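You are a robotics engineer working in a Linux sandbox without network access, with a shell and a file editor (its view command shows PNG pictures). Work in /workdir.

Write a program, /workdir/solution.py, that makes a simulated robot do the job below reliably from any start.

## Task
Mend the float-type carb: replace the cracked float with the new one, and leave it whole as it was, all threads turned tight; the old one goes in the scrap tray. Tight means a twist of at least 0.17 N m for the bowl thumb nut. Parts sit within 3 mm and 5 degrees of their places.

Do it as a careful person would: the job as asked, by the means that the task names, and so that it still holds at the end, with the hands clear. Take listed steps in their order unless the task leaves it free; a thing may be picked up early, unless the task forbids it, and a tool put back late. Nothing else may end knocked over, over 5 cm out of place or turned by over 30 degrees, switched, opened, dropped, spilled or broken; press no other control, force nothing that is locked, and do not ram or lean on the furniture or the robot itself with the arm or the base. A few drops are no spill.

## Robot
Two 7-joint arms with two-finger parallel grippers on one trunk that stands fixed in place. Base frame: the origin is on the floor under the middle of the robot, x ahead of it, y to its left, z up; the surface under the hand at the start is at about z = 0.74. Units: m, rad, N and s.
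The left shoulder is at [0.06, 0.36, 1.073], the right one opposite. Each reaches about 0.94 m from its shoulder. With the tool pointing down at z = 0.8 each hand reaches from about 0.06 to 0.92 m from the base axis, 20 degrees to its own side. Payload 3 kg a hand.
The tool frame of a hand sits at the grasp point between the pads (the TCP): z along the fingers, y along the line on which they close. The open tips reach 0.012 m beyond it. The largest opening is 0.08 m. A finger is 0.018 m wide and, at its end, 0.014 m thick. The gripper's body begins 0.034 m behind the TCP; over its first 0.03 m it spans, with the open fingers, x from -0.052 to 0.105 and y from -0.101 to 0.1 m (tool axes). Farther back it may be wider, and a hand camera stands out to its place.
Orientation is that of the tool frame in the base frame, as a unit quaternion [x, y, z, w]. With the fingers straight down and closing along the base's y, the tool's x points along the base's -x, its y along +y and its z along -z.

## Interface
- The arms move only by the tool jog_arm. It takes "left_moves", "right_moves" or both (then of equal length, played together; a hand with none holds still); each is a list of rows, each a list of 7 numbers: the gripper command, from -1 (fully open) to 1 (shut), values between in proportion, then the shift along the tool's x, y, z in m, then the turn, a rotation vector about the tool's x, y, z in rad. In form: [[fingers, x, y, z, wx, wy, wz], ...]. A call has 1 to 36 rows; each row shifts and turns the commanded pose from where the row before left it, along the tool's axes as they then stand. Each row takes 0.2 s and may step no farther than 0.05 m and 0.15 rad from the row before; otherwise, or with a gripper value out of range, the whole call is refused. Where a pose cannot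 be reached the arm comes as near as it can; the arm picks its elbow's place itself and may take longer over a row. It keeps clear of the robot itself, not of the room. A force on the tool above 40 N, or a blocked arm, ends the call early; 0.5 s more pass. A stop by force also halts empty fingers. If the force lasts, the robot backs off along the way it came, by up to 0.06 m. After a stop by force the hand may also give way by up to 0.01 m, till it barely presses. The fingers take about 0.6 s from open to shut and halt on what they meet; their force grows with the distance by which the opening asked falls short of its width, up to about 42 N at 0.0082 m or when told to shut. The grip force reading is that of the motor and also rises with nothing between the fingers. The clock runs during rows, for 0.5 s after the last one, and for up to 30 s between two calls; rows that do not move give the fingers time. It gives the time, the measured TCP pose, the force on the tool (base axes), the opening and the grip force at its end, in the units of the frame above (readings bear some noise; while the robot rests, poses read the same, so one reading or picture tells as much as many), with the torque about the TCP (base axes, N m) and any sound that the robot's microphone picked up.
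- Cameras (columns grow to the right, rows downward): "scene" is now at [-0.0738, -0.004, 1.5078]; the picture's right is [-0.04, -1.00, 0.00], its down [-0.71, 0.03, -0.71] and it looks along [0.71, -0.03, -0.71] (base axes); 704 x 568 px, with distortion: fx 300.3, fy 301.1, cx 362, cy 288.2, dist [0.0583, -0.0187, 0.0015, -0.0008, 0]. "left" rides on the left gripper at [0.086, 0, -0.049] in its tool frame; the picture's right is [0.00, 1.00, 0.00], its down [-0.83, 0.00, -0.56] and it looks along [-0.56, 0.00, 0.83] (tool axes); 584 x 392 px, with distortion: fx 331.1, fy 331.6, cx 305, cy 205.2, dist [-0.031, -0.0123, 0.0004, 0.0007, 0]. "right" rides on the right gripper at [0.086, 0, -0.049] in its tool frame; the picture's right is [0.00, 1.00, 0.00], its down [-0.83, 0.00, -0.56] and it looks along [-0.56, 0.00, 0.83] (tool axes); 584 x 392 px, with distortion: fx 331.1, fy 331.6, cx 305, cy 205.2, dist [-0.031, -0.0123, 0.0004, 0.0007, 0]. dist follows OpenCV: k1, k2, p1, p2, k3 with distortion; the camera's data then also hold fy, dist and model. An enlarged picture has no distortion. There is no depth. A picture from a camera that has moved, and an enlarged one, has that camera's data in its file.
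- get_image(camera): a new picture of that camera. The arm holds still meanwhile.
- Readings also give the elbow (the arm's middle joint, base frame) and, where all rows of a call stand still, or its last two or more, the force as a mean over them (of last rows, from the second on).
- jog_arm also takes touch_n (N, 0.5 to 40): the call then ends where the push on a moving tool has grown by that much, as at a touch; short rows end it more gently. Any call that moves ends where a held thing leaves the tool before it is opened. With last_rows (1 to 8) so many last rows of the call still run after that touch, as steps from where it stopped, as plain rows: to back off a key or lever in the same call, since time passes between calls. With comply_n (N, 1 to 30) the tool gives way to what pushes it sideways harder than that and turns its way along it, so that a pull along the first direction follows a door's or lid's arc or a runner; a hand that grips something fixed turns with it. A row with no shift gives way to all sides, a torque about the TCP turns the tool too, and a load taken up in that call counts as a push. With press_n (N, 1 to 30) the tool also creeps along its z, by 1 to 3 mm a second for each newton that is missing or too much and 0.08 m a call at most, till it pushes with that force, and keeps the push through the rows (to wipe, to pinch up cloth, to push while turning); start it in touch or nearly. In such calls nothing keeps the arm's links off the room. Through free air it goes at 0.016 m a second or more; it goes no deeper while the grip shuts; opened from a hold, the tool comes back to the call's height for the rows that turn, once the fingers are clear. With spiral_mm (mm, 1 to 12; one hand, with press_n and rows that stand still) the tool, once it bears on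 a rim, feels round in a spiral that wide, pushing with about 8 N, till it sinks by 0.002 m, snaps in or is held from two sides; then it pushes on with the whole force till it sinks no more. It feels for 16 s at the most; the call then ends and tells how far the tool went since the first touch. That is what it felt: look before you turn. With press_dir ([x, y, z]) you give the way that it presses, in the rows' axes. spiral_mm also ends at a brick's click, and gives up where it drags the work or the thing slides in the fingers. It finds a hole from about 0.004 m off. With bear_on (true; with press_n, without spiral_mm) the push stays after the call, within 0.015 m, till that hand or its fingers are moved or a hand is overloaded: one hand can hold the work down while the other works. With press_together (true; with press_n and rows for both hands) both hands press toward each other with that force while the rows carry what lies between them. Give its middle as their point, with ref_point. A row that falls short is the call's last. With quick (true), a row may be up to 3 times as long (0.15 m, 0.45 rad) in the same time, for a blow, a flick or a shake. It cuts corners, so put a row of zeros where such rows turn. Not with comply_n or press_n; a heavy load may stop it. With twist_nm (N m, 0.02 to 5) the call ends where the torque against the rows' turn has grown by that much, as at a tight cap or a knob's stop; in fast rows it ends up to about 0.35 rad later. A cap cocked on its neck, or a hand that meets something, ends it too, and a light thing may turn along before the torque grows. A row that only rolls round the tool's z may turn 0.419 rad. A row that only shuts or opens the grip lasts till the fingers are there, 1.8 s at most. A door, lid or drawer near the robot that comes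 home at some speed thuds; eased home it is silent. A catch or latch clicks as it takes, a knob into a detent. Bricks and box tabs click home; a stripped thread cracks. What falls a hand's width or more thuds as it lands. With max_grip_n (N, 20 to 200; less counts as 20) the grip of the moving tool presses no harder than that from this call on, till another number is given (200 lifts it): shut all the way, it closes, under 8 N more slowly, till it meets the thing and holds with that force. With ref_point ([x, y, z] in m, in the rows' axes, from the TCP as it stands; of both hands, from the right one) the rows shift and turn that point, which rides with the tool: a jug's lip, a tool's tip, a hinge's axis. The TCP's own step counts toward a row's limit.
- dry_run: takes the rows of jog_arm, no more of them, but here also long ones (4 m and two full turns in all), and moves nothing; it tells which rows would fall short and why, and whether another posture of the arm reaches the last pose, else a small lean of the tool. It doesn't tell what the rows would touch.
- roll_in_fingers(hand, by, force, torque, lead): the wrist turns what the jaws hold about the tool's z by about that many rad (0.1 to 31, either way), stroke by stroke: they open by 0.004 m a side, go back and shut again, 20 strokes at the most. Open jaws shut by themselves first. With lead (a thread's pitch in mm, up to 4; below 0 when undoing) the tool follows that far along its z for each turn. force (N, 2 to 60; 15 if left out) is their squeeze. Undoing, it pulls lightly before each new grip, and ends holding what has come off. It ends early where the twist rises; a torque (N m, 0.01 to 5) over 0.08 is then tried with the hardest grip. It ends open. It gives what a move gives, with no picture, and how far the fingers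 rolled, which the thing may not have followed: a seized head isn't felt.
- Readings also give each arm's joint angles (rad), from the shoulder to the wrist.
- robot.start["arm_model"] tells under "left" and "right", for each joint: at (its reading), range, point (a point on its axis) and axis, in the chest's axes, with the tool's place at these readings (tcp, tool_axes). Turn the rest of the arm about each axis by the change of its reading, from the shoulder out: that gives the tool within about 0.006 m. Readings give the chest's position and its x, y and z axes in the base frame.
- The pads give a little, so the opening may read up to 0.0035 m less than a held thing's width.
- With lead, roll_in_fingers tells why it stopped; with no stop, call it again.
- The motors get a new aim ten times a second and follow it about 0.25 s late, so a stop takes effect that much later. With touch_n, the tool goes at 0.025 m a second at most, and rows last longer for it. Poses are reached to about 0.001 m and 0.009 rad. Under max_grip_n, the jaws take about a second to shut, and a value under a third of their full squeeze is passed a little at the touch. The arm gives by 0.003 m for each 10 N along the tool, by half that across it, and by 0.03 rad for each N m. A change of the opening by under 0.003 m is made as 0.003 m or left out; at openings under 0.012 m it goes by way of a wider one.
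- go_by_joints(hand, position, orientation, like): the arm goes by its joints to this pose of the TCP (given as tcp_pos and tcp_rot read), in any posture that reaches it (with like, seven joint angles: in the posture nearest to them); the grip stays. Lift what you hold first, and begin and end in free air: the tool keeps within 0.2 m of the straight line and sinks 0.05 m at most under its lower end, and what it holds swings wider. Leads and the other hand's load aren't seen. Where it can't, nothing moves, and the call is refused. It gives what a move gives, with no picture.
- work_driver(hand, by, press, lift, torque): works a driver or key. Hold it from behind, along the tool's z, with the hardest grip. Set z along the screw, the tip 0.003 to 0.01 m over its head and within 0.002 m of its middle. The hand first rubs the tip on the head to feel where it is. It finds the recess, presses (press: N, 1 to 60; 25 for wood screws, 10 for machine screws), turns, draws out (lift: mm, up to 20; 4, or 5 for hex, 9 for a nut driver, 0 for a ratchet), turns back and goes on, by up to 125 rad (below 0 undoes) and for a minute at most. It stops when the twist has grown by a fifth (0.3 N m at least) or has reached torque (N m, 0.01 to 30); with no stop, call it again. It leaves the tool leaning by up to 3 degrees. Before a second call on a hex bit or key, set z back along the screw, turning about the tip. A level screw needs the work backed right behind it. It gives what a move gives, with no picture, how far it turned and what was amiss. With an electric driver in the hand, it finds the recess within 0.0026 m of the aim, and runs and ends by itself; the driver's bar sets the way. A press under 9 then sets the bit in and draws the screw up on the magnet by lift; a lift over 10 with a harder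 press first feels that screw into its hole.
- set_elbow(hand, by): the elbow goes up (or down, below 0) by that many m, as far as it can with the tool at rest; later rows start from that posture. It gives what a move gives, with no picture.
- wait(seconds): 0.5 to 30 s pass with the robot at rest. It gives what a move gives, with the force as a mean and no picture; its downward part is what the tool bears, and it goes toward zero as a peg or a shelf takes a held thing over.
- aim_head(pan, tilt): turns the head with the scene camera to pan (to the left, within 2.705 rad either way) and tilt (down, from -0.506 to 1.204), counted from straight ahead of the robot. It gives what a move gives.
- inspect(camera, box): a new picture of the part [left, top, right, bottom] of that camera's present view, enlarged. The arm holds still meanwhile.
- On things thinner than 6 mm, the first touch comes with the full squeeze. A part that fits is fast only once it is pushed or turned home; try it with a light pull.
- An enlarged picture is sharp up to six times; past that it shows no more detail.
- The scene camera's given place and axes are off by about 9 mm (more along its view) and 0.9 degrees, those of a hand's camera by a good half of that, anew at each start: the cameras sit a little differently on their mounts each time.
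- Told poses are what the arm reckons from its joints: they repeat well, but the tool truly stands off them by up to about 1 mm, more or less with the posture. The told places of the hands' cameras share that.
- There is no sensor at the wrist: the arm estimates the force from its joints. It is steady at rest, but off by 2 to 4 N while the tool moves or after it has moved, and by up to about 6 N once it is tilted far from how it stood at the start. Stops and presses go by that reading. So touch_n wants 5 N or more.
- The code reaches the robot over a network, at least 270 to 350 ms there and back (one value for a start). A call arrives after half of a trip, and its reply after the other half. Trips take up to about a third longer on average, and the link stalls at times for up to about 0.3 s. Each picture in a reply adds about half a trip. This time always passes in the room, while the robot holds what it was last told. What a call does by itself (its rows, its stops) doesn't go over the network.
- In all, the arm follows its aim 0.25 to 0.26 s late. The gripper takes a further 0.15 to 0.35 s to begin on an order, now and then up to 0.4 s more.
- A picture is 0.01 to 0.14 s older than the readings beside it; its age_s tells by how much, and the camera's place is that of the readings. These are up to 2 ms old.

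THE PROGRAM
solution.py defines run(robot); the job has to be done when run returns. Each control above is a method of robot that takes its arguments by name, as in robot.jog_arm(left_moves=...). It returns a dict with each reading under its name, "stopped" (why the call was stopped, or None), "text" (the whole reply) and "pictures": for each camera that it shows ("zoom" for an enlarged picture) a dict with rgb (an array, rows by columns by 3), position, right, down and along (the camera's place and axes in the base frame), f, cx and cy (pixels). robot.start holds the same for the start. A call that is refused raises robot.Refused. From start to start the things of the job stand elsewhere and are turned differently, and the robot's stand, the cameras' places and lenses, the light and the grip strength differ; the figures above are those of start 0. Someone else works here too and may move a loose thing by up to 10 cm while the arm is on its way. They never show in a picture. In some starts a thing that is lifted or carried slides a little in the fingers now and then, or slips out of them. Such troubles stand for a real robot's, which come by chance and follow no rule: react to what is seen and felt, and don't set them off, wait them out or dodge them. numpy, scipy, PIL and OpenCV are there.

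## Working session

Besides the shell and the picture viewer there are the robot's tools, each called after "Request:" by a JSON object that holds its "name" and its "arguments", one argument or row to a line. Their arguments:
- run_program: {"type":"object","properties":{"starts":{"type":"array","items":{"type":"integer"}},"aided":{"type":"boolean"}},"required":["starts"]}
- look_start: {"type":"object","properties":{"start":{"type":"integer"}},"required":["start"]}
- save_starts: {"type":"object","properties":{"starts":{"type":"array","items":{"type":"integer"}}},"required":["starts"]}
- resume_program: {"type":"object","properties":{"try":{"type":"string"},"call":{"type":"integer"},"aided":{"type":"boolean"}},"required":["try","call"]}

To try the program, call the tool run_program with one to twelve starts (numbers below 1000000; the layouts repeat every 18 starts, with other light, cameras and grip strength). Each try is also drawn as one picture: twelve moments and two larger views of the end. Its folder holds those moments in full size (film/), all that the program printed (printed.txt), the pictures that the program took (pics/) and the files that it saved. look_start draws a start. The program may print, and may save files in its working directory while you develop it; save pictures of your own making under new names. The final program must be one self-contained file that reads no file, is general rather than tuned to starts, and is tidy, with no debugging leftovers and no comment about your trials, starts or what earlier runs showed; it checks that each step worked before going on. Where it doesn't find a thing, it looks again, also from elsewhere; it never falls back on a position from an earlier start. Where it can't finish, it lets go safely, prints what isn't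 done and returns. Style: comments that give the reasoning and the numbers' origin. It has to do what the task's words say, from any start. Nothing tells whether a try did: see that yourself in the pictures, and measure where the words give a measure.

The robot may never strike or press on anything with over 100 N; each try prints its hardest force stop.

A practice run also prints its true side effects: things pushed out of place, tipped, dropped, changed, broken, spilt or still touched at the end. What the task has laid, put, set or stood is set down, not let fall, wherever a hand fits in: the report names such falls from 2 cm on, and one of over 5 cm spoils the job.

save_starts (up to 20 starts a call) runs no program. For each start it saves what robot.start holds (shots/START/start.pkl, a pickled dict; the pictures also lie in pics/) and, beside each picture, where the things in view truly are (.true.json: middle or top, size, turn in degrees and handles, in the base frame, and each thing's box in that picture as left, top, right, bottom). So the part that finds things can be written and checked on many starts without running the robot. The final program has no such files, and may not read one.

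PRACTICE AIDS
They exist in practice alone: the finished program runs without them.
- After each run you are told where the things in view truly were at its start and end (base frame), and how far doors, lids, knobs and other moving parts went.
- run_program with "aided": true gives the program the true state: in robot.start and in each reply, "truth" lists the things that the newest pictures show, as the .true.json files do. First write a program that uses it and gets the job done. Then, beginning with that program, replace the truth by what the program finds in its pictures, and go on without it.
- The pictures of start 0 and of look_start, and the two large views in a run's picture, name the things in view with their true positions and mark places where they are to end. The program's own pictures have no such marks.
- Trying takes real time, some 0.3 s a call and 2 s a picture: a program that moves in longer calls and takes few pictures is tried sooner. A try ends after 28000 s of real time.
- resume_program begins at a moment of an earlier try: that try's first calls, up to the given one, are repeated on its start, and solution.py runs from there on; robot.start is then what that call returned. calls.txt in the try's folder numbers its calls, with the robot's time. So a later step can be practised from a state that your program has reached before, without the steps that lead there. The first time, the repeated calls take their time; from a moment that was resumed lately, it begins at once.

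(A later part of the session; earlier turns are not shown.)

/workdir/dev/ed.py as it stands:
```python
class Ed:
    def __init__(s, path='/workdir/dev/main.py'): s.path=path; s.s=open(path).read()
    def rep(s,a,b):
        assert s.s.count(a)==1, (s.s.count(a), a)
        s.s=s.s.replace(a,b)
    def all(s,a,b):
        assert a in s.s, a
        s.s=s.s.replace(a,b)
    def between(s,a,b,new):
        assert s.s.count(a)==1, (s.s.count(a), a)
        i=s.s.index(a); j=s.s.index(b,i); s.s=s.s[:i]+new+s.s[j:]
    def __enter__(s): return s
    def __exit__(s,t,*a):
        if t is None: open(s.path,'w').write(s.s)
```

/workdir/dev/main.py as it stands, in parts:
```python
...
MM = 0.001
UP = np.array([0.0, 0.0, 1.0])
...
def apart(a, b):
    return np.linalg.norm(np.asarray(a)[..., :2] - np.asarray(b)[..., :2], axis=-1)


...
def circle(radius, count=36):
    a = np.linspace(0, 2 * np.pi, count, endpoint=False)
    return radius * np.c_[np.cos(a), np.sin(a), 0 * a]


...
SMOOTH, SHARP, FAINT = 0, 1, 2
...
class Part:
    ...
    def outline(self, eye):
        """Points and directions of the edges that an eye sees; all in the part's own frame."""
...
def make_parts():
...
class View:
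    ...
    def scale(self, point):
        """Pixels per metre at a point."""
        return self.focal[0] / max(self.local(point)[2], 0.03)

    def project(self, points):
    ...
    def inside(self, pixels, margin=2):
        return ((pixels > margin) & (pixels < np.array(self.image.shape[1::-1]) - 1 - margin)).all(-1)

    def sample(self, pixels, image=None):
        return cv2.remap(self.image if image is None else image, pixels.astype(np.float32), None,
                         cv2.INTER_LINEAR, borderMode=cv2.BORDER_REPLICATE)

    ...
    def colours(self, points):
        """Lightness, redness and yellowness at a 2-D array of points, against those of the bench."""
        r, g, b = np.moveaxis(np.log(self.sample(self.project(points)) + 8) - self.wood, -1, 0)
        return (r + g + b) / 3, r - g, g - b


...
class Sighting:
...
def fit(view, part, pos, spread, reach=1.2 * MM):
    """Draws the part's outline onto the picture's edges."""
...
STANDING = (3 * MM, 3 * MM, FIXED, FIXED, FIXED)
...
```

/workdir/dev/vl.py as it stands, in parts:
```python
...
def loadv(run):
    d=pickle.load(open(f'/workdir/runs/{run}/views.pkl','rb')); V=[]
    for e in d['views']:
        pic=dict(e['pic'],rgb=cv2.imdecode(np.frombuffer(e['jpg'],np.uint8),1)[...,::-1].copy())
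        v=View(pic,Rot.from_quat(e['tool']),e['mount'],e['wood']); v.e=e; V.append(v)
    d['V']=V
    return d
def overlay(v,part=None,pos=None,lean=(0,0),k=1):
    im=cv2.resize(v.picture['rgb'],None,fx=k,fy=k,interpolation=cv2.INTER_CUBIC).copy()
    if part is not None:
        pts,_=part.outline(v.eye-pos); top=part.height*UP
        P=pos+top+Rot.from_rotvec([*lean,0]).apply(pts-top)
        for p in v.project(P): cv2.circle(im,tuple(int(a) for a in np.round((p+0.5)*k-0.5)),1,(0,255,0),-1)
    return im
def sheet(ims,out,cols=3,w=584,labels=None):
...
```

Request:
{"name": "run_program", "arguments": {
  "starts": [1,7,2,6],
  "aided": true
}}

```text
start 1: the program ran to its end; ended at 625 s after 343 calls; force stops 0; side effects: none; picture: runs/016_start1/film.png
truly, at the start (base frame, m): new float middle [0.672, -0.096, 0.749], turned 111.0 degrees; float bowl middle [0.67, 0.0, 0.817], turned -90.0 degrees; fiber washer middle [0.67, 0.0, 0.838], turned -90.0 degrees; bowl thumb nut middle [0.67, 0.0, 0.847], turned -90.0 degrees; scrap tray top [0.564, -0.109, 0.744], turned -80.0 degrees; scrap tray middle [0.564, -0.109, 0.754], turned -80.0 degrees; head nut middle [0.59, 0.33, 0.748], turned -90.0 degrees; washer peg middle [0.681, 0.177, 0.754], turned -116.0 degrees; push rod middle [0.773, 0.271, 0.801], turned -90.0 degrees; head nut middle [0.59, 0.38, 0.748], turned -90.0 degrees; rocker arm middle [0.685, 0.295, 0.746], turned -90.0 degrees; push rod middle [0.774, 0.321, 0.801], turned -90.0 degrees; rocker arm middle [0.685, 0.35, 0.746], turned -90.0 degrees; head nut middle [0.59, 0.43, 0.748], turned -90.0 degrees; rocker nut middle [0.65, 0.415, 0.749], turned -90.0 degrees
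truly, at the end (base frame, m): float bowl middle [0.669, 0.0, 0.817], turned -90.0 degrees; fiber washer middle [0.67, 0.0, 0.839], turned -111.0 degrees; bowl thumb nut middle [0.429, 0.18, 0.747], turned -102.0 degrees; cracked float middle [0.564, -0.107, 0.753], turned -125.0 degrees; scrap tray top [0.564, -0.109, 0.744], turned -80.0 degrees; head nut middle [0.59, 0.33, 0.748], turned -90.0 degrees; washer peg middle [0.681, 0.177, 0.754], turned -116.0 degrees; head nut middle [0.59, 0.38, 0.748], turned -90.0 degrees; head nut middle [0.59, 0.43, 0.748], turned -90.0 degrees; rocker arm middle [0.685, 0.35, 0.746], turned -90.0 degrees; scrap tray middle [0.564, -0.109, 0.754], turned -80.0 degrees; rocker nut middle [0.65, 0.415, 0.749], turned -90.0 degrees; head nut middle [0.59, 0.48, 0.748], turned -90.0 degrees; push rod stand middle [0.775, 0.295, 0.758], turned -90.0 degrees; rocker nut middle [0.65, 0.47, 0.749], turned -90.0 degrees; blue valve spring middle [0.71, 0.415, 0.752], turned -90.0 degrees
Not done: the thumb nut could not be brought to the carb
t 624.0 calls 343

start 7: the program ran to its end; ended at 431 s after 274 calls; force stops 0; side effects: none; picture: runs/016_start7/film.png
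truly, at the start (base frame, m): new float middle [0.489, 0.056, 0.749], turned 130.0 degrees; float bowl middle [0.67, -0.05, 0.817], turned -90.0 degrees; fiber washer middle [0.67, -0.05, 0.838], turned -90.0 degrees; bowl thumb nut middle [0.67, -0.05, 0.847], turned -90.0 degrees; scrap tray top [0.628, -0.277, 0.744], turned -116.0 degrees; head nut middle [0.59, 0.28, 0.748], turned -90.0 degrees; washer peg middle [0.691, 0.141, 0.754], turned -74.0 degrees; push rod middle [0.773, 0.221, 0.801], turned -90.0 degrees; rocker arm middle [0.685, 0.245, 0.746], turned -90.0 degrees; head nut middle [0.59, 0.33, 0.748], turned -90.0 degrees; push rod middle [0.774, 0.271, 0.801], turned -90.0 degrees; rocker arm middle [0.685, 0.3, 0.746], turned -90.0 degrees; rocker nut middle [0.65, 0.365, 0.749], turned -90.0 degrees; head nut middle [0.59, 0.38, 0.748], turned -90.0 degrees; push rod stand middle [0.775, 0.245, 0.758], turned -90.0 degrees; scrap tray middle [0.628, -0.277, 0.754], turned -116.0 degrees
truly, at the end (base frame, m): new float middle [0.67, -0.05, 0.811], turned -90.0 degrees; float bowl middle [0.67, -0.049, 0.817], turned -90.0 degrees; fiber washer middle [0.669, -0.05, 0.839], turned -90.0 degrees; bowl thumb nut middle [0.541, -0.082, 0.747], turned 93.0 degrees; cracked float middle [0.627, -0.276, 0.753], turned -66.0 degrees; scrap tray top [0.628, -0.277, 0.744], turned -116.0 degrees; scrap tray middle [0.628, -0.277, 0.754], turned -116.0 degrees; washer peg middle [0.691, 0.141, 0.754], turned -74.0 degrees; head nut middle [0.59, 0.43, 0.748], turned -90.0 degrees; head nut middle [0.59, 0.38, 0.748], turned -90.0 degrees; rocker arm middle [0.685, 0.245, 0.746], turned -90.0 degrees; push rod middle [0.773, 0.221, 0.801], turned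 -90.0 degrees; head nut middle [0.59, 0.33, 0.748], turned -90.0 degrees; head nut middle [0.59, 0.28, 0.748], turned -90.0 degrees; carburetor leaflet middle [0.913, -0.228, 0.873], turned -88.0 degrees; rocker nut middle [0.65, 0.42, 0.749], turned -90.0 degrees
Not done: the thumb nut could not be brought to the carb
t 430.8 calls 274

start 2: the program ran to its end; ended at 472 s after 277 calls; force stops 0; side effects: none; picture: runs/016_start2/film.png
truly, at the start (base frame, m): new float middle [0.626, -0.032, 0.749], turned 176.0 degrees; float bowl middle [0.72, 0.0, 0.817], turned -90.0 degrees; fiber washer middle [0.72, 0.0, 0.838], turned -90.0 degrees; bowl thumb nut middle [0.72, 0.0, 0.847], turned -90.0 degrees; scrap tray top [0.718, -0.181, 0.744], turned -84.0 degrees; push rod middle [0.823, 0.271, 0.801], turned -90.0 degrees; head nut middle [0.64, 0.33, 0.748], turned -90.0 degrees; push rod middle [0.824, 0.321, 0.801], turned -90.0 degrees; rocker arm middle [0.735, 0.295, 0.746], turned -90.0 degrees; washer peg middle [0.789, 0.117, 0.754], turned -74.0 degrees; head nut middle [0.64, 0.38, 0.748], turned -90.0 degrees; rocker arm middle [0.735, 0.35, 0.746], turned -90.0 degrees; push rod stand middle [0.825, 0.295, 0.758], turned -90.0 degrees; rocker nut middle [0.7, 0.415, 0.749], turned -90.0 degrees; head nut middle [0.64, 0.43, 0.748], turned -90.0 degrees; blue valve spring middle [0.76, 0.415, 0.752], turned -90.0 degrees
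truly, at the end (base frame, m): new float middle [0.719, 0.0, 0.811], turned -88.0 degrees; float bowl middle [0.721, 0.0, 0.817], turned -160.0 degrees; fiber washer middle [0.721, 0.0, 0.839], turned -90.0 degrees; bowl thumb nut middle [0.557, -0.032, 0.747], turned 91.0 degrees; cracked float middle [0.716, -0.18, 0.753], turned -129.0 degrees; scrap tray top [0.718, -0.181, 0.744], turned -84.0 degrees; scrap tray middle [0.718, -0.181, 0.754], turned -84.0 degrees; washer peg middle [0.789, 0.117, 0.754], turned -74.0 degrees; carburetor leaflet middle [0.953, -0.03, 0.873], turned -92.0 degrees; head nut middle [0.64, 0.48, 0.748], turned -90.0 degrees; head nut middle [0.64, 0.43, 0.748], turned -90.0 degrees; head nut middle [0.64, 0.33, 0.748], turned -90.0 degrees; rocker arm middle [0.735, 0.295, 0.746], turned -90.0 degrees; head nut middle [0.64, 0.38, 0.748], turned -90.0 degrees; push rod middle [0.823, 0.271, 0.801], turned -90.0 degrees; rocker nut middle [0.7, 0.47, 0.749], turned -90.0 degrees
Not done: the thumb nut could not be brought to the carb
t 470.9 calls 277

start 6: the program ran to its end; ended at 411 s after 248 calls; force stops 0; side effects: none; picture: runs/016_start6/film.png
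truly, at the start (base frame, m): new float middle [0.608, 0.034, 0.749], turned 30.0 degrees; float bowl middle [0.72, 0.05, 0.817], turned -90.0 degrees; fiber washer middle [0.72, 0.05, 0.838], turned -90.0 degrees; bowl thumb nut middle [0.72, 0.05, 0.847], turned -90.0 degrees; scrap tray top [0.733, -0.093, 0.744], turned -123.0 degrees; scrap tray middle [0.733, -0.093, 0.754], turned -123.0 degrees; head nut middle [0.64, 0.38, 0.748], turned -90.0 degrees; head nut middle [0.64, 0.43, 0.748], turned -90.0 degrees; rocker arm middle [0.735, 0.345, 0.746], turned -90.0 degrees; washer peg middle [0.79, 0.133, 0.754], turned -84.0 degrees; push rod middle [0.823, 0.321, 0.801], turned -90.0 degrees; head nut middle [0.64, 0.48, 0.748], turned -90.0 degrees; rocker arm middle [0.735, 0.4, 0.746], turned -90.0 degrees; rocker nut middle [0.7, 0.465, 0.749], turned -90.0 degrees; push rod middle [0.824, 0.371, 0.801], turned -90.0 degrees; carburetor leaflet middle [0.948, -0.07, 0.873], turned -87.0 degrees
truly, at the end (base frame, m): new float middle [0.608, 0.034, 0.749], turned 30.0 degrees; float bowl middle [0.631, 0.138, 0.759], turned -90.0 degrees; fiber washer middle [0.535, 0.018, 0.742], turned -90.0 degrees; bowl thumb nut middle [0.565, 0.106, 0.747], turned -106.0 degrees; cracked float middle [0.528, -0.127, 0.749], turned -97.0 degrees; scrap tray top [0.733, -0.093, 0.744], turned -123.0 degrees; scrap tray middle [0.733, -0.093, 0.754], turned -123.0 degrees; head nut middle [0.64, 0.48, 0.748], turned -90.0 degrees; washer peg middle [0.79, 0.133, 0.754], turned -84.0 degrees; head nut middle [0.64, 0.43, 0.748], turned -90.0 degrees; head nut middle [0.64, 0.53, 0.748], turned -90.0 degrees; head nut middle [0.64, 0.38, 0.748], turned -90.0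 degrees; carburetor leaflet middle [0.948, -0.07, 0.873], turned -87.0 degrees; rocker nut middle [0.7, 0.465, 0.749], turned -90.0 degrees; rocker nut middle [0.7, 0.52, 0.749], turned -90.0 degrees
Not done: the cracked float could not be brought to the tray
t 410.3 calls 248
```

```bash
cd /workdir && cat > hl.sh <<'EOF'
#!/bin/bash
# outline of a run: steps only.  usage: hl.sh run [from] [to]
awk -v a=${2:-0} -v b=${3:-9999} '$1>=a && $1<=b' runs/$1/log.txt | grep -vE '^ *[0-9]+ +[0-9.]+ +\. ' | grep -vE "bare_room|stereo|< take|> find|find_tray|comes_away = False" | sed 's/   */ /g; s/ \[[0-9].[0-9]s\]//; s/lean=\[ *-\?0\. *-\?0\. *\]//; s/float64//g; s/ tilt0//' | cut -c1-${4:-150}
EOF
chmod +x hl.sh; ./hl.sh 016_start7 228 256; echo; ./hl.sh 016_start6 150 215
```

```text
228 395.2 < spot v56 thumb nut = [ 0.5412 -0.0823 0.7407] TRUE [0.541, -0.082] z[0.74, 0.754] yaw93.0
228 395.2 > take thumb nut True ()
228 395.2 < choose_grasp thumb nut True () = (right,0,0) TRUE [0.541, -0.082] z[0.74, 0.754] yaw93.0
230 397.1 < locate v57 thumb nut [ 0.5412 -0.0823 0.7407] 0.012 = None TRUE [0.541, -0.082] z[0.74, 0.754] yaw93.0
232 398.5 < spot v58 thumb nut = [ 0.5412 -0.0823 0.7407] TRUE [0.541, -0.082] z[0.74, 0.754] yaw93.0
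232 398.5 > take thumb nut True ()
232 398.5 < choose_grasp thumb nut True () = (right,0,0) TRUE [0.541, -0.082] z[0.74, 0.754] yaw93.0
234 400.2 < locate v59 thumb nut [ 0.5412 -0.0823 0.7407] 0.012 = None TRUE [0.541, -0.082] z[0.74, 0.754] yaw93.0
236 401.6 < spot v60 thumb nut = [ 0.5412 -0.0824 0.7407] TRUE [0.541, -0.082] z[0.74, 0.754] yaw93.0
236 401.6 > take thumb nut True ()
236 401.6 < choose_grasp thumb nut True () = (right,0,0) TRUE [0.541, -0.082] z[0.74, 0.754] yaw93.0
238 403.2 < locate v61 thumb nut [ 0.5412 -0.0824 0.7407] 0.012 = None TRUE [0.541, -0.082] z[0.74, 0.754] yaw93.0
240 404.7 < spot v62 thumb nut = [ 0.5412 -0.0825 0.7407] TRUE [0.541, -0.082] z[0.74, 0.754] yaw93.0
240 404.7 > take thumb nut True ()
240 404.7 < choose_grasp thumb nut True () = (right,0,0) TRUE [0.541, -0.082] z[0.74, 0.754] yaw93.0
242 406.3 < locate v63 thumb nut [ 0.5412 -0.0825 0.7407] 0.012 = None TRUE [0.541, -0.082] z[0.74, 0.754] yaw93.0
244 407.7 < spot v64 thumb nut = [ 0.5412 -0.0825 0.7407] TRUE [0.541, -0.082] z[0.74, 0.754] yaw93.0
244 407.7 > take thumb nut True ()
244 407.7 < choose_grasp thumb nut True () = (right,0,0) TRUE [0.541, -0.082] z[0.74, 0.754] yaw93.0
246 409.3 < locate v65 thumb nut [ 0.5412 -0.0825 0.7407] 0.012 = None TRUE [0.541, -0.082] z[0.74, 0.754] yaw93.0
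248 410.8 < spot v66 thumb nut = [ 0.5412 -0.0823 0.7407] TRUE [0.541, -0.082] z[0.74, 0.754] yaw93.0
248 410.8 > take thumb nut True ()
248 410.8 < choose_grasp thumb nut True () = (right,0,0) TRUE [0.541, -0.082] z[0.74, 0.754] yaw93.0
250 412.4 < locate v67 thumb nut [ 0.5412 -0.0823 0.7407] 0.012 = None TRUE [0.541, -0.082] z[0.74, 0.754] yaw93.0
252 413.9 < spot v68 thumb nut = [ 0.5412 -0.0823 0.7407] TRUE [0.541, -0.082] z[0.74, 0.754] yaw93.0
252 413.9 > take thumb nut True ()
252 413.9 < choose_grasp thumb nut True () = (right,0,0) TRUE [0.541, -0.082] z[0.74, 0.754] yaw93.0
254 415.5 < locate v69 thumb nut [ 0.5412 -0.0823 0.7407] 0.012 = None TRUE [0.541, -0.082] z[0.74, 0.754] yaw93.0
256 416.9 < spot v70 thumb nut = [ 0.5412 -0.0823 0.7407] TRUE [0.541, -0.082] z[0.74, 0.754] yaw93.0
256 416.9 > take thumb nut True ()
256 416.9 < choose_grasp thumb nut True () = (right,0,0) TRUE [0.541, -0.082] z[0.74, 0.754] yaw93.0

152 284.0 < spot v31 cracked float = [ 0.5319 -0.0581 0.7403] TRUE [0.534, -0.056] z[0.74, 0.759] yaw-90.0
152 284.0 > calibrate cracked float
154 286.7 < locate v32 cracked float [ 0.5319 -0.0581 0.7403] 0.035 = None TRUE [0.534, -0.056] z[0.74, 0.759] yaw-90.0
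157 289.7 < spot v33 cracked float = [ 0.5321 -0.0581 0.7403] TRUE [0.534, -0.056] z[0.74, 0.759] yaw-90.0
157 289.7 > take cracked float False ()
157 289.7 < choose_grasp cracked float False () = (right,0.5236,0) TRUE [0.534, -0.056] z[0.74, 0.759] yaw-90.0
159 291.6 < spot v34 cracked float = [ 0.5321 -0.058 0.7403] TRUE [0.534, -0.056] z[0.74, 0.759] yaw-90.0
159 291.6 > calibrate cracked float
161 293.4 < locate v35 cracked float [ 0.5321 -0.058 0.7403] 0.035 = None TRUE [0.534, -0.056] z[0.74, 0.759] yaw-90.0
164 296.4 < spot v36 cracked float = [ 0.532 -0.0581 0.7403] TRUE [0.534, -0.056] z[0.74, 0.759] yaw-90.0
164 296.4 > take cracked float False ()
164 296.4 < choose_grasp cracked float False () = (right,0.5236,0) TRUE [0.534, -0.056] z[0.74, 0.759] yaw-90.0
166 298.3 < spot v37 cracked float = [ 0.5322 -0.0581 0.7403] TRUE [0.534, -0.056] z[0.74, 0.759] yaw-90.0
166 298.3 > calibrate cracked float
168 300.2 < locate v38 cracked float [ 0.5322 -0.0581 0.7403] 0.035 = S([ 0.5306 -0.0577 0.7442]  e=0.57 c=0.90) TRUE [0.534, -0.056] z[0.74, 0.759] y
170 304.1 < locate v39 cracked float [ 0.5311 -0.0577 0.7403] 0.035 = S([ 0.5363 -0.0597 0.7411]  e=0.65 c=0.53) TRUE [0.534, -0.056] z[0.74, 0.759] y
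172 308.1 < locate v40 cracked float [ 0.5345 -0.0558 0.7403] 0.035 = S([ 0.5353 -0.056 0.741 ]  e=0.62 c=0.94) TRUE [0.534, -0.056] z[0.74, 0.759] ya
174 310.1 < locate v41 cracked float [ 0.5346 -0.0558 0.7403] 0.035 = S([ 0.5338 -0.0558 0.74 ]  e=0.63 c=0.93) TRUE [0.534, -0.056] z[0.74, 0.759] ya
176 312.6 < locate v42 cracked float [ 0.5346 -0.0558 0.7403] 0.035 = S([ 0.5349 -0.0561 0.7408]  e=0.61 c=0.96) TRUE [0.534, -0.056] z[0.74, 0.759] y
178 314.9 < locate v43 cracked float [ 0.5347 -0.0558 0.7403] 0.035 = S([ 0.5353 -0.056 0.7414]  e=0.58 c=0.93) TRUE [0.534, -0.056] z[0.74, 0.759] ya
180 318.7 < locate v44 cracked float [ 0.5347 -0.0558 0.7403] 0.035 = S([ 0.5348 -0.0562 0.741 ]  e=0.59 c=0.54) TRUE [0.534, -0.056] z[0.74, 0.759] y
180 318.7 mount [-2.09 1.18 2.52] [-0.01 -0.34 -0.38] [ 0.5347 -0.0558 0.7593] 1.1
182 322.8 < locate v45 cracked float [ 0.5347 -0.0558 0.7403] 0.035 = None TRUE [0.534, -0.056] z[0.74, 0.759] yaw-90.0
182 322.8 < calibrate = ((v38,[ 0.001 -0.0209 0.1808]),(v39,[-0.0053 -0.0215 0.1808]),(v40,[-0.0023 -0.0308 0.1921]),(v41,[ 0.0487 -0.0635 0.1517])) 
185 325.7 < spot v46 cracked float = [ 0.5343 -0.0561 0.7403] TRUE [0.534, -0.056] z[0.74, 0.759] yaw-90.0
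185 325.7 > take cracked float False ()
185 325.7 < choose_grasp cracked float False () = (right,1.396,0) TRUE [0.534, -0.056] z[0.74, 0.759] yaw-90.0
187 329.4 < locate v47 cracked float [ 0.5343 -0.0561 0.7403] 0.012 = S([ 0.5346 -0.0559 0.7403]  e=0.56 c=0.64) TRUE [0.534, -0.056] z[0.74, 0.759] y
189 335.6 < locate v48 cracked float [ 0.5346 -0.0559 0.7403] 0.012 = None TRUE [0.528, -0.127] z[0.74, 0.759] yaw-97.0
192 340.5 < spot v49 cracked float = [ 0.5282 -0.1271 0.7403] TRUE [0.528, -0.127] z[0.74, 0.759] yaw-97.0
195 342.7 < locate v51 cracked float [ 0.5282 -0.1271 0.7403] 0.003 = None TRUE [0.528, -0.127] z[0.74, 0.759] yaw-97.0
197 345.7 < spot v52 cracked float = [ 0.5285 -0.1265 0.7403] TRUE [0.528, -0.127] z[0.74, 0.759] yaw-97.0
200 347.8 < locate v54 cracked float [ 0.5285 -0.1265 0.7403] 0.003 = None TRUE [0.528, -0.127] z[0.74, 0.759] yaw-97.0
202 351.1 < spot v55 cracked float = None TRUE [0.528, -0.127] z[0.74, 0.759] yaw-97.0
204 353.6 < spot v56 cracked float = None TRUE [0.528, -0.127] z[0.74, 0.759] yaw-97.0
206 356.9 < spot v57 cracked float = None TRUE [0.528, -0.127] z[0.74, 0.759] yaw-97.0
208 363.1 < spot v58 cracked float = None TRUE [0.528, -0.127] z[0.74, 0.759] yaw-97.0
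210 369.1 < spot v59 cracked float = None TRUE [0.528, -0.127] z[0.74, 0.759] yaw-97.0
212 372.6 < spot v60 cracked float = [ 0.5286 -0.1271 0.7403] TRUE [0.528, -0.127] z[0.74, 0.759] yaw-97.0
215 374.7 < locate v62 cracked float [ 0.5286 -0.1271 0.7403] 0.003 = None TRUE [0.528, -0.127] z[0.74, 0.759] yaw-97.0
```

```bash
cd /workdir/dev && cat > t11.py <<'EOF'
from vl import *
P={p.name:p for p in make_parts()}; D={}; ims=[];labs=[]
for a in sys.argv[1:]:
    run,i=a.split(':'); d=D.get(run) or loadv(run); D[run]=d; v=d['V'][int(i)]
    us=[u for u in v.e['uses'] if u[0]=='fit']
    u=max(us,key=lambda u:u[2]['edges']*u[2]['colour']); p=P[u[1][0]]
    r=fit(v,p,u[1][1],u[1][2])
    im=overlay(v,p,r.pos,r.lean,2); c=(v.project(r.pos+p.height/2*UP)*2).astype(int); h=int(min(390,v.scale(r.pos)*2*(p.radius+0.006)*1.15)); c=np.clip(c,h,np.array(im.shape[1::-1])-h)
    ims.append(im[c[1]-h:c[1]+h,c[0]-h:c[0]+h]); labs.append(f'{a} e{r.edges:.2f} c{r.colour:.2f} s{v.scale(r.pos)/1000:.1f}')
sheet(ims,'/workdir/pics/s.png',3,560,labs)
EOF
python t11.py 016_start7:57 016_start7:56 016_start6:32 016_start6:45 016_start6:51 016_start6:44
```

```text
(no output)
```

View /workdir/pics/s.png

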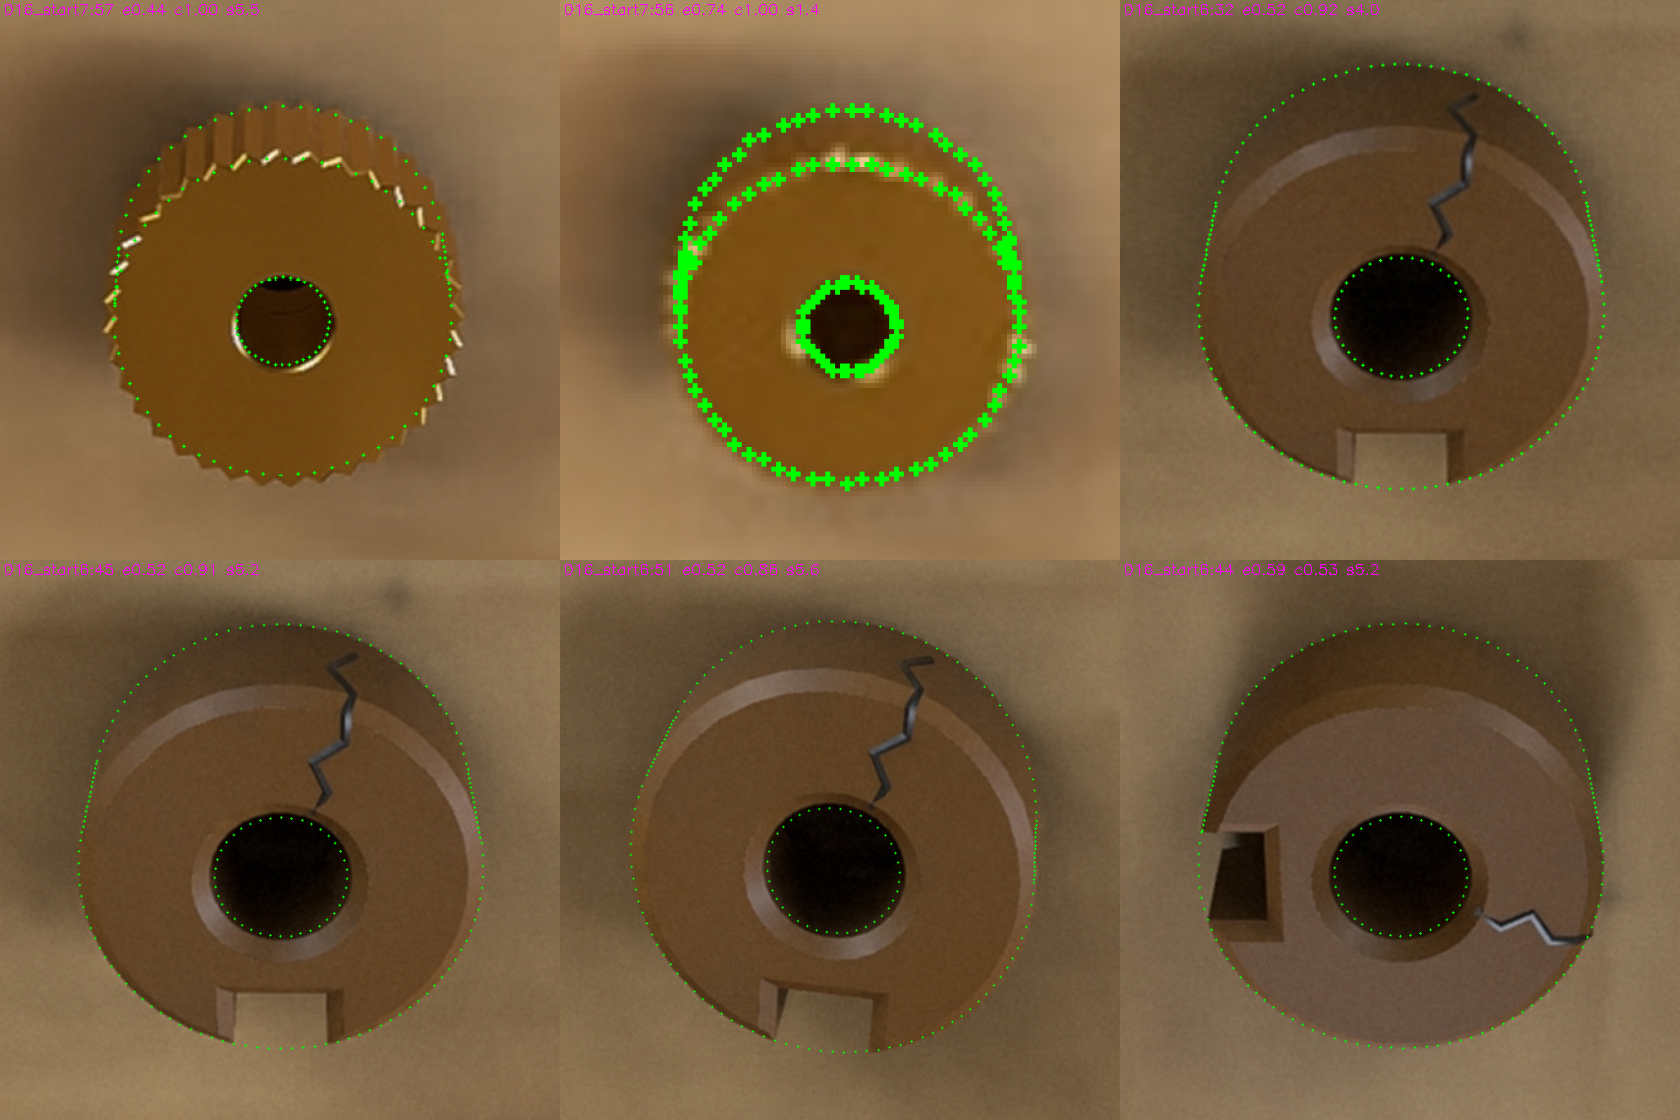

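```bash
cd /workdir/dev && python - <<'EOF'
from ed import Ed
with Ed() as e:
    e.between('def fit(view','FIXED = 1e-5','''def fit(view, part, pos, spread):
    """Draws the part's outline onto the picture's edges."""
    top = part.height * UP
    points, tangents = part.outline(view.eye - pos)
    unit = max(1.0, 0.45 * MM * view.scale(pos + top))
    image = cv2.GaussianBlur(view.image, (0, 0), 0.7 * unit)
    prior = np.array(spread, float) ** -2

    def placed(pose, local):
        return pos + pose[:3] + top + Rot.from_rotvec([*pose[3:], 0]).apply(local - top)

    pose, row = np.zeros(5), np.arange(len(points))
    for window in (3.0, 2.0, 1.5, 1.5):
        pixels, normals = view.normals(placed(pose, points), tangents)
        slope = np.stack([((view.project(placed(pose + 1e-5 * e, points)) - pixels) * normals).sum(1) / (1e-5 * unit)
                          for e in np.eye(5)], 1)
        steps = np.arange(-window - 1, window + 1.1, 0.5)
        strips = view.sample(pixels[:, None] + unit * steps[:, None] * normals[:, None], image)
        edge = np.linalg.norm(np.gradient(strips, 0.5, axis=1), axis=2)
        middle = edge[:, 1:-1]
        merit = (middle >= edge[:, :-2]) * (middle > edge[:, 2:]) * np.sqrt(middle) \\
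            * np.exp(-0.5 * (steps[1:-1] / window) ** 2)
        best = merit.argmax(1) + 1
        before, peak, after = (edge[row, best + i] for i in (-1, 0, 1))
        offset = steps[best] + 0.25 * (before - after) / np.minimum(before - 2 * peak + after, -1e-6)
        seen = view.inside(pixels)
        trust = seen * (merit.max(1) > 0) * peak ** 2 / (peak ** 2 + 9)
        for tolerance in np.geomspace(window, 0.7, 6):
            change = change if tolerance < window else np.zeros(5)
            weight = trust / (1 + ((offset - slope @ change) / tolerance) ** 2) ** 2 / 9
            change = np.linalg.solve(slope.T @ (weight[:, None] * slope) + np.diag(prior),
                                     slope.T @ (weight * offset) - prior * pose)
        pose = pose + change
    close = np.exp(-(offset - slope @ change) ** 4)
    found, along = pixels + unit * offset[:, None] * normals, unit * normals[:, ::-1] * [-1, 1]
    ahead, behind = view.sample(np.stack([found + 0.5 * along, found - 0.5 * along]), image)
    askew = ((ahead - behind) ** 2).sum(1)
    parallel = np.maximum(peak ** 2 - askew, 0) / (peak ** 2 + askew + 1e-6)
    face = placed(pose, circle(0.7 * part.radius) + top)
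    shown = view.inside(view.project(face))
    colour = (part.colour(*view.colours(face[None]))[0] * shown).sum() / max(shown.sum(), 1)
    edges = (trust * close * parallel).sum() / max(seen.sum(), len(seen) / 2)
    return Sighting(placed(pose, np.zeros(3)), pose[3:], edges, colour)


''')
    e.rep('''        for tolerance in np.geomspace(window, 0.7, 6):
            change = change if tolerance < window else np.zeros(5)
''','''        change = np.zeros(5)
        for tolerance in np.geomspace(window, 0.7, 6):
''')
EOF
cat > t12.py <<'EOF'
# tune the profiles on close views of standing parts
from vl import *
import collections,copy
N={'thumb nut':'bowl thumb nut','fibre washer':'fiber washer'}
S=collections.defaultdict(list)
for run in ('012_start15','016_start1','016_start2','016_start6','016_start7'):
    d=loadv(run); cnt=collections.Counter()
    for i,v in enumerate(d['V']):
        us=[u for u in v.e['uses'] if u[0]=='fit' and u[1][2]==STANDING]
        if not us or v.picture['f']<400 or not any(u[0]=='locate' for u in v.e['uses']): continue
        u=max(us,key=lambda u:u[2]['edges']*u[2]['colour']); n=u[1][0]; t=v.e['truth'].get(N.get(n,n))
        if t and apart(u[2]['pos'],t['centre'])<0.003 and cnt[n]<4: S[n].append((v,u[2]['pos'])); cnt[n]+=1
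    del d
def score(p,L): return np.array([fit(v,p,pos,STANDING).edges for v,pos in L])
for p in make_parts():
    L=S[p.name]; base=score(p,L); print(p.name,len(L),base.round(2))
    for k in range(len(p.profile)):
        if p.profile[k,2]==FAINT: continue
        out=[]
        for j in (0,1):
            vals=[]
            for dlt in (-0.8,-0.4,0,0.4,0.8):
                q=copy.deepcopy(p); q.profile[k,j]+=dlt*MM; vals.append(score(q,L[:8]).mean())
            out.append(np.round(vals,3))
        print('  ',p.profile[k,:2]*1e3,'r',out[0],'z',out[1])
EOF
timeout 550 python t12.py
```

```text
thumb nut 12 [0.5  0.5  0.5  0.52 0.54 0.54 0.53 0.53 0.5  0.51 0.51 0.5 ]
   [11.6  4. ] r [0.45  0.461 0.519 0.621 0.588] z [0.541 0.537 0.519 0.494 0.477]
   [11.6 14. ] r [0.417 0.453 0.519 0.572 0.564] z [0.45  0.457 0.519 0.56  0.578]
   [ 3.2 14. ] r [0.337 0.412 0.519 0.48  0.415] z [0.521 0.529 0.519 0.492 0.458]
fibre washer 12 [0.88 0.8  0.86 0.76 0.77 0.81 0.8  0.81 0.81 0.72 0.91 0.81]
   [10.  0.] r [0.722 0.804 0.81  0.731 0.689] z [0.774 0.808 0.81  0.802 0.789]
   [10.  4.] r [0.667 0.801 0.81  0.605 0.541] z [0.759 0.796 0.81  0.731 0.638]
   [3.3 4. ] r [0.598 0.683 0.81  0.697 0.573] z [0.67  0.745 0.81  0.791 0.734]
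float bowl 8 [0.66 0.71 0.59 0.55 0.81 0.81 0.69 0.57]
   [26.6  0. ] r [0.467 0.564 0.673 0.718 0.658] z [0.713 0.697 0.673 0.647 0.624]
   [26.6 31. ] r [0.662 0.669 0.673 0.64  0.615] z [0.669 0.671 0.673 0.675 0.674]
   [26.1 33. ] r [0.627 0.659 0.673 0.714 0.649] z [0.657 0.656 0.673 0.709 0.776]
   [24.6 34.5] r [0.659 0.66  0.673 0.696 0.76 ] z [0.654 0.659 0.673 0.707 0.732]
   [22.6 35. ] r [0.673 0.673 0.673 0.673 0.673] z [0.673 0.673 0.673 0.673 0.674]
   [ 3.4 38. ] r [0.549 0.585 0.673 0.711 0.607] z [0.631 0.657 0.673 0.675 0.652]
cracked float 4 [0.66 0.66 0.54 0.6 ]
   [19.8  1.5] r [0.406 0.509 0.618 0.608 0.521] z [0.626 0.628 0.618 0.609 0.591]
   [19.8 17.5] r [0.501 0.499 0.618 0.638 0.521] z [0.521 0.583 0.618 0.636 0.641]
   [18.3 19. ] r [0.618 0.618 0.618 0.617 0.622] z [0.618 0.618 0.618 0.618 0.618]
   [ 6.5 17.5] r [0.53  0.523 0.618 0.752 0.676] z [0.629 0.624 0.618 0.626 0.631]
new float 17 [0.74 0.78 0.85 0.75 0.79 0.78 0.73 0.82 0.75 0.74 0.8  0.81 0.79 0.79 0.74 0.76 0.79]
   [19.8  1.5] r [0.52  0.656 0.781 0.749 0.554] z [0.767 0.775 0.781 0.784 0.777]
   [19.8 17.5] r [0.654 0.679 0.781 0.749 0.588] z [0.725 0.77  0.781 0.775 0.75 ]
   [18.3 19. ] r [0.774 0.779 0.781 0.779 0.74 ] z [0.772 0.777 0.781 0.773 0.729]
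   [ 6.5 17.5] r [0.69  0.685 0.781 0.898 0.848] z [0.777 0.773 0.781 0.778 0.774]
```

```bash
cd /workdir/dev && python - <<'EOF'
s=open('t12.py').read()
s=s[:s.index("for p in make_parts():")]+'''
def prof(n,a):
    if n=='thumb nut': r,h,z0=a; return [(r,z0,1),(r,14,1),(h,14,1)]
    if n=='fibre washer': r,h,r2=a; return [(r,0,1),(r2,4,1),(h,4,1)]
    if n=='float bowl':
        r,f,z,h=a; return [(r,0,1)]+[(r-f+f*np.cos(t),z-f+f*np.sin(t),0) for t in np.radians([0,30,60,90])]+[(6,z,2),(6,38,2),(h,38,1)]
    r,h,c=a; return [(r,c,0),(r,19-c,0),(r-c,19,0),(h+c,19,2),(h,19-c,1)]
for p,a in zip(make_parts(),([12,3.3,4],[10,3.3,9.8],[27,3,35.5,3.7],[20,7,1.5],[20,7,1.5])):
    L=S[p.name]; a=np.array(a,float)
    def sc(a):
        p.profile=np.array(prof(p.name,a))*[MM,MM,1]; return score(p,L)
    best=sc(a).mean()
    for step in (0.4,0.2,0.1):
        for j in range(len(a)):
            for s in (1,-1):
                while True:
                    b=a.copy(); b[j]+=s*step; v=sc(b).mean()
                    if v>best+1e-3: a,best=b,v
                    else: break
    print(p.name,a,sc(a).round(2))
'''
open('t13.py','w').write(s)
EOF
timeout 570 python t13.py
```

```text
thumb nut [12.2  3.3  5.4] [0.71 0.7  0.71 0.72 0.65 0.66 0.66 0.66 0.66 0.65 0.66 0.66]
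fibre washer [9.8 3.3 9.8] [0.91 0.78 0.86 0.79 0.85 0.85 0.87 0.8  0.88 0.8  0.92 0.83]
float bowl [26.6  3.4 35.5  3.7] [0.77 0.83 0.78 0.81 0.8  0.89 0.8  0.82]
cracked float [20.   7.   1.6] [0.81 0.81 0.73 0.72]
new float [20.   7.   1.9] [0.89 0.92 0.94 0.9  0.9  0.91 0.83 0.85 0.88 0.85 0.94 0.87 0.92 0.93 0.89 0.94 0.91]
```

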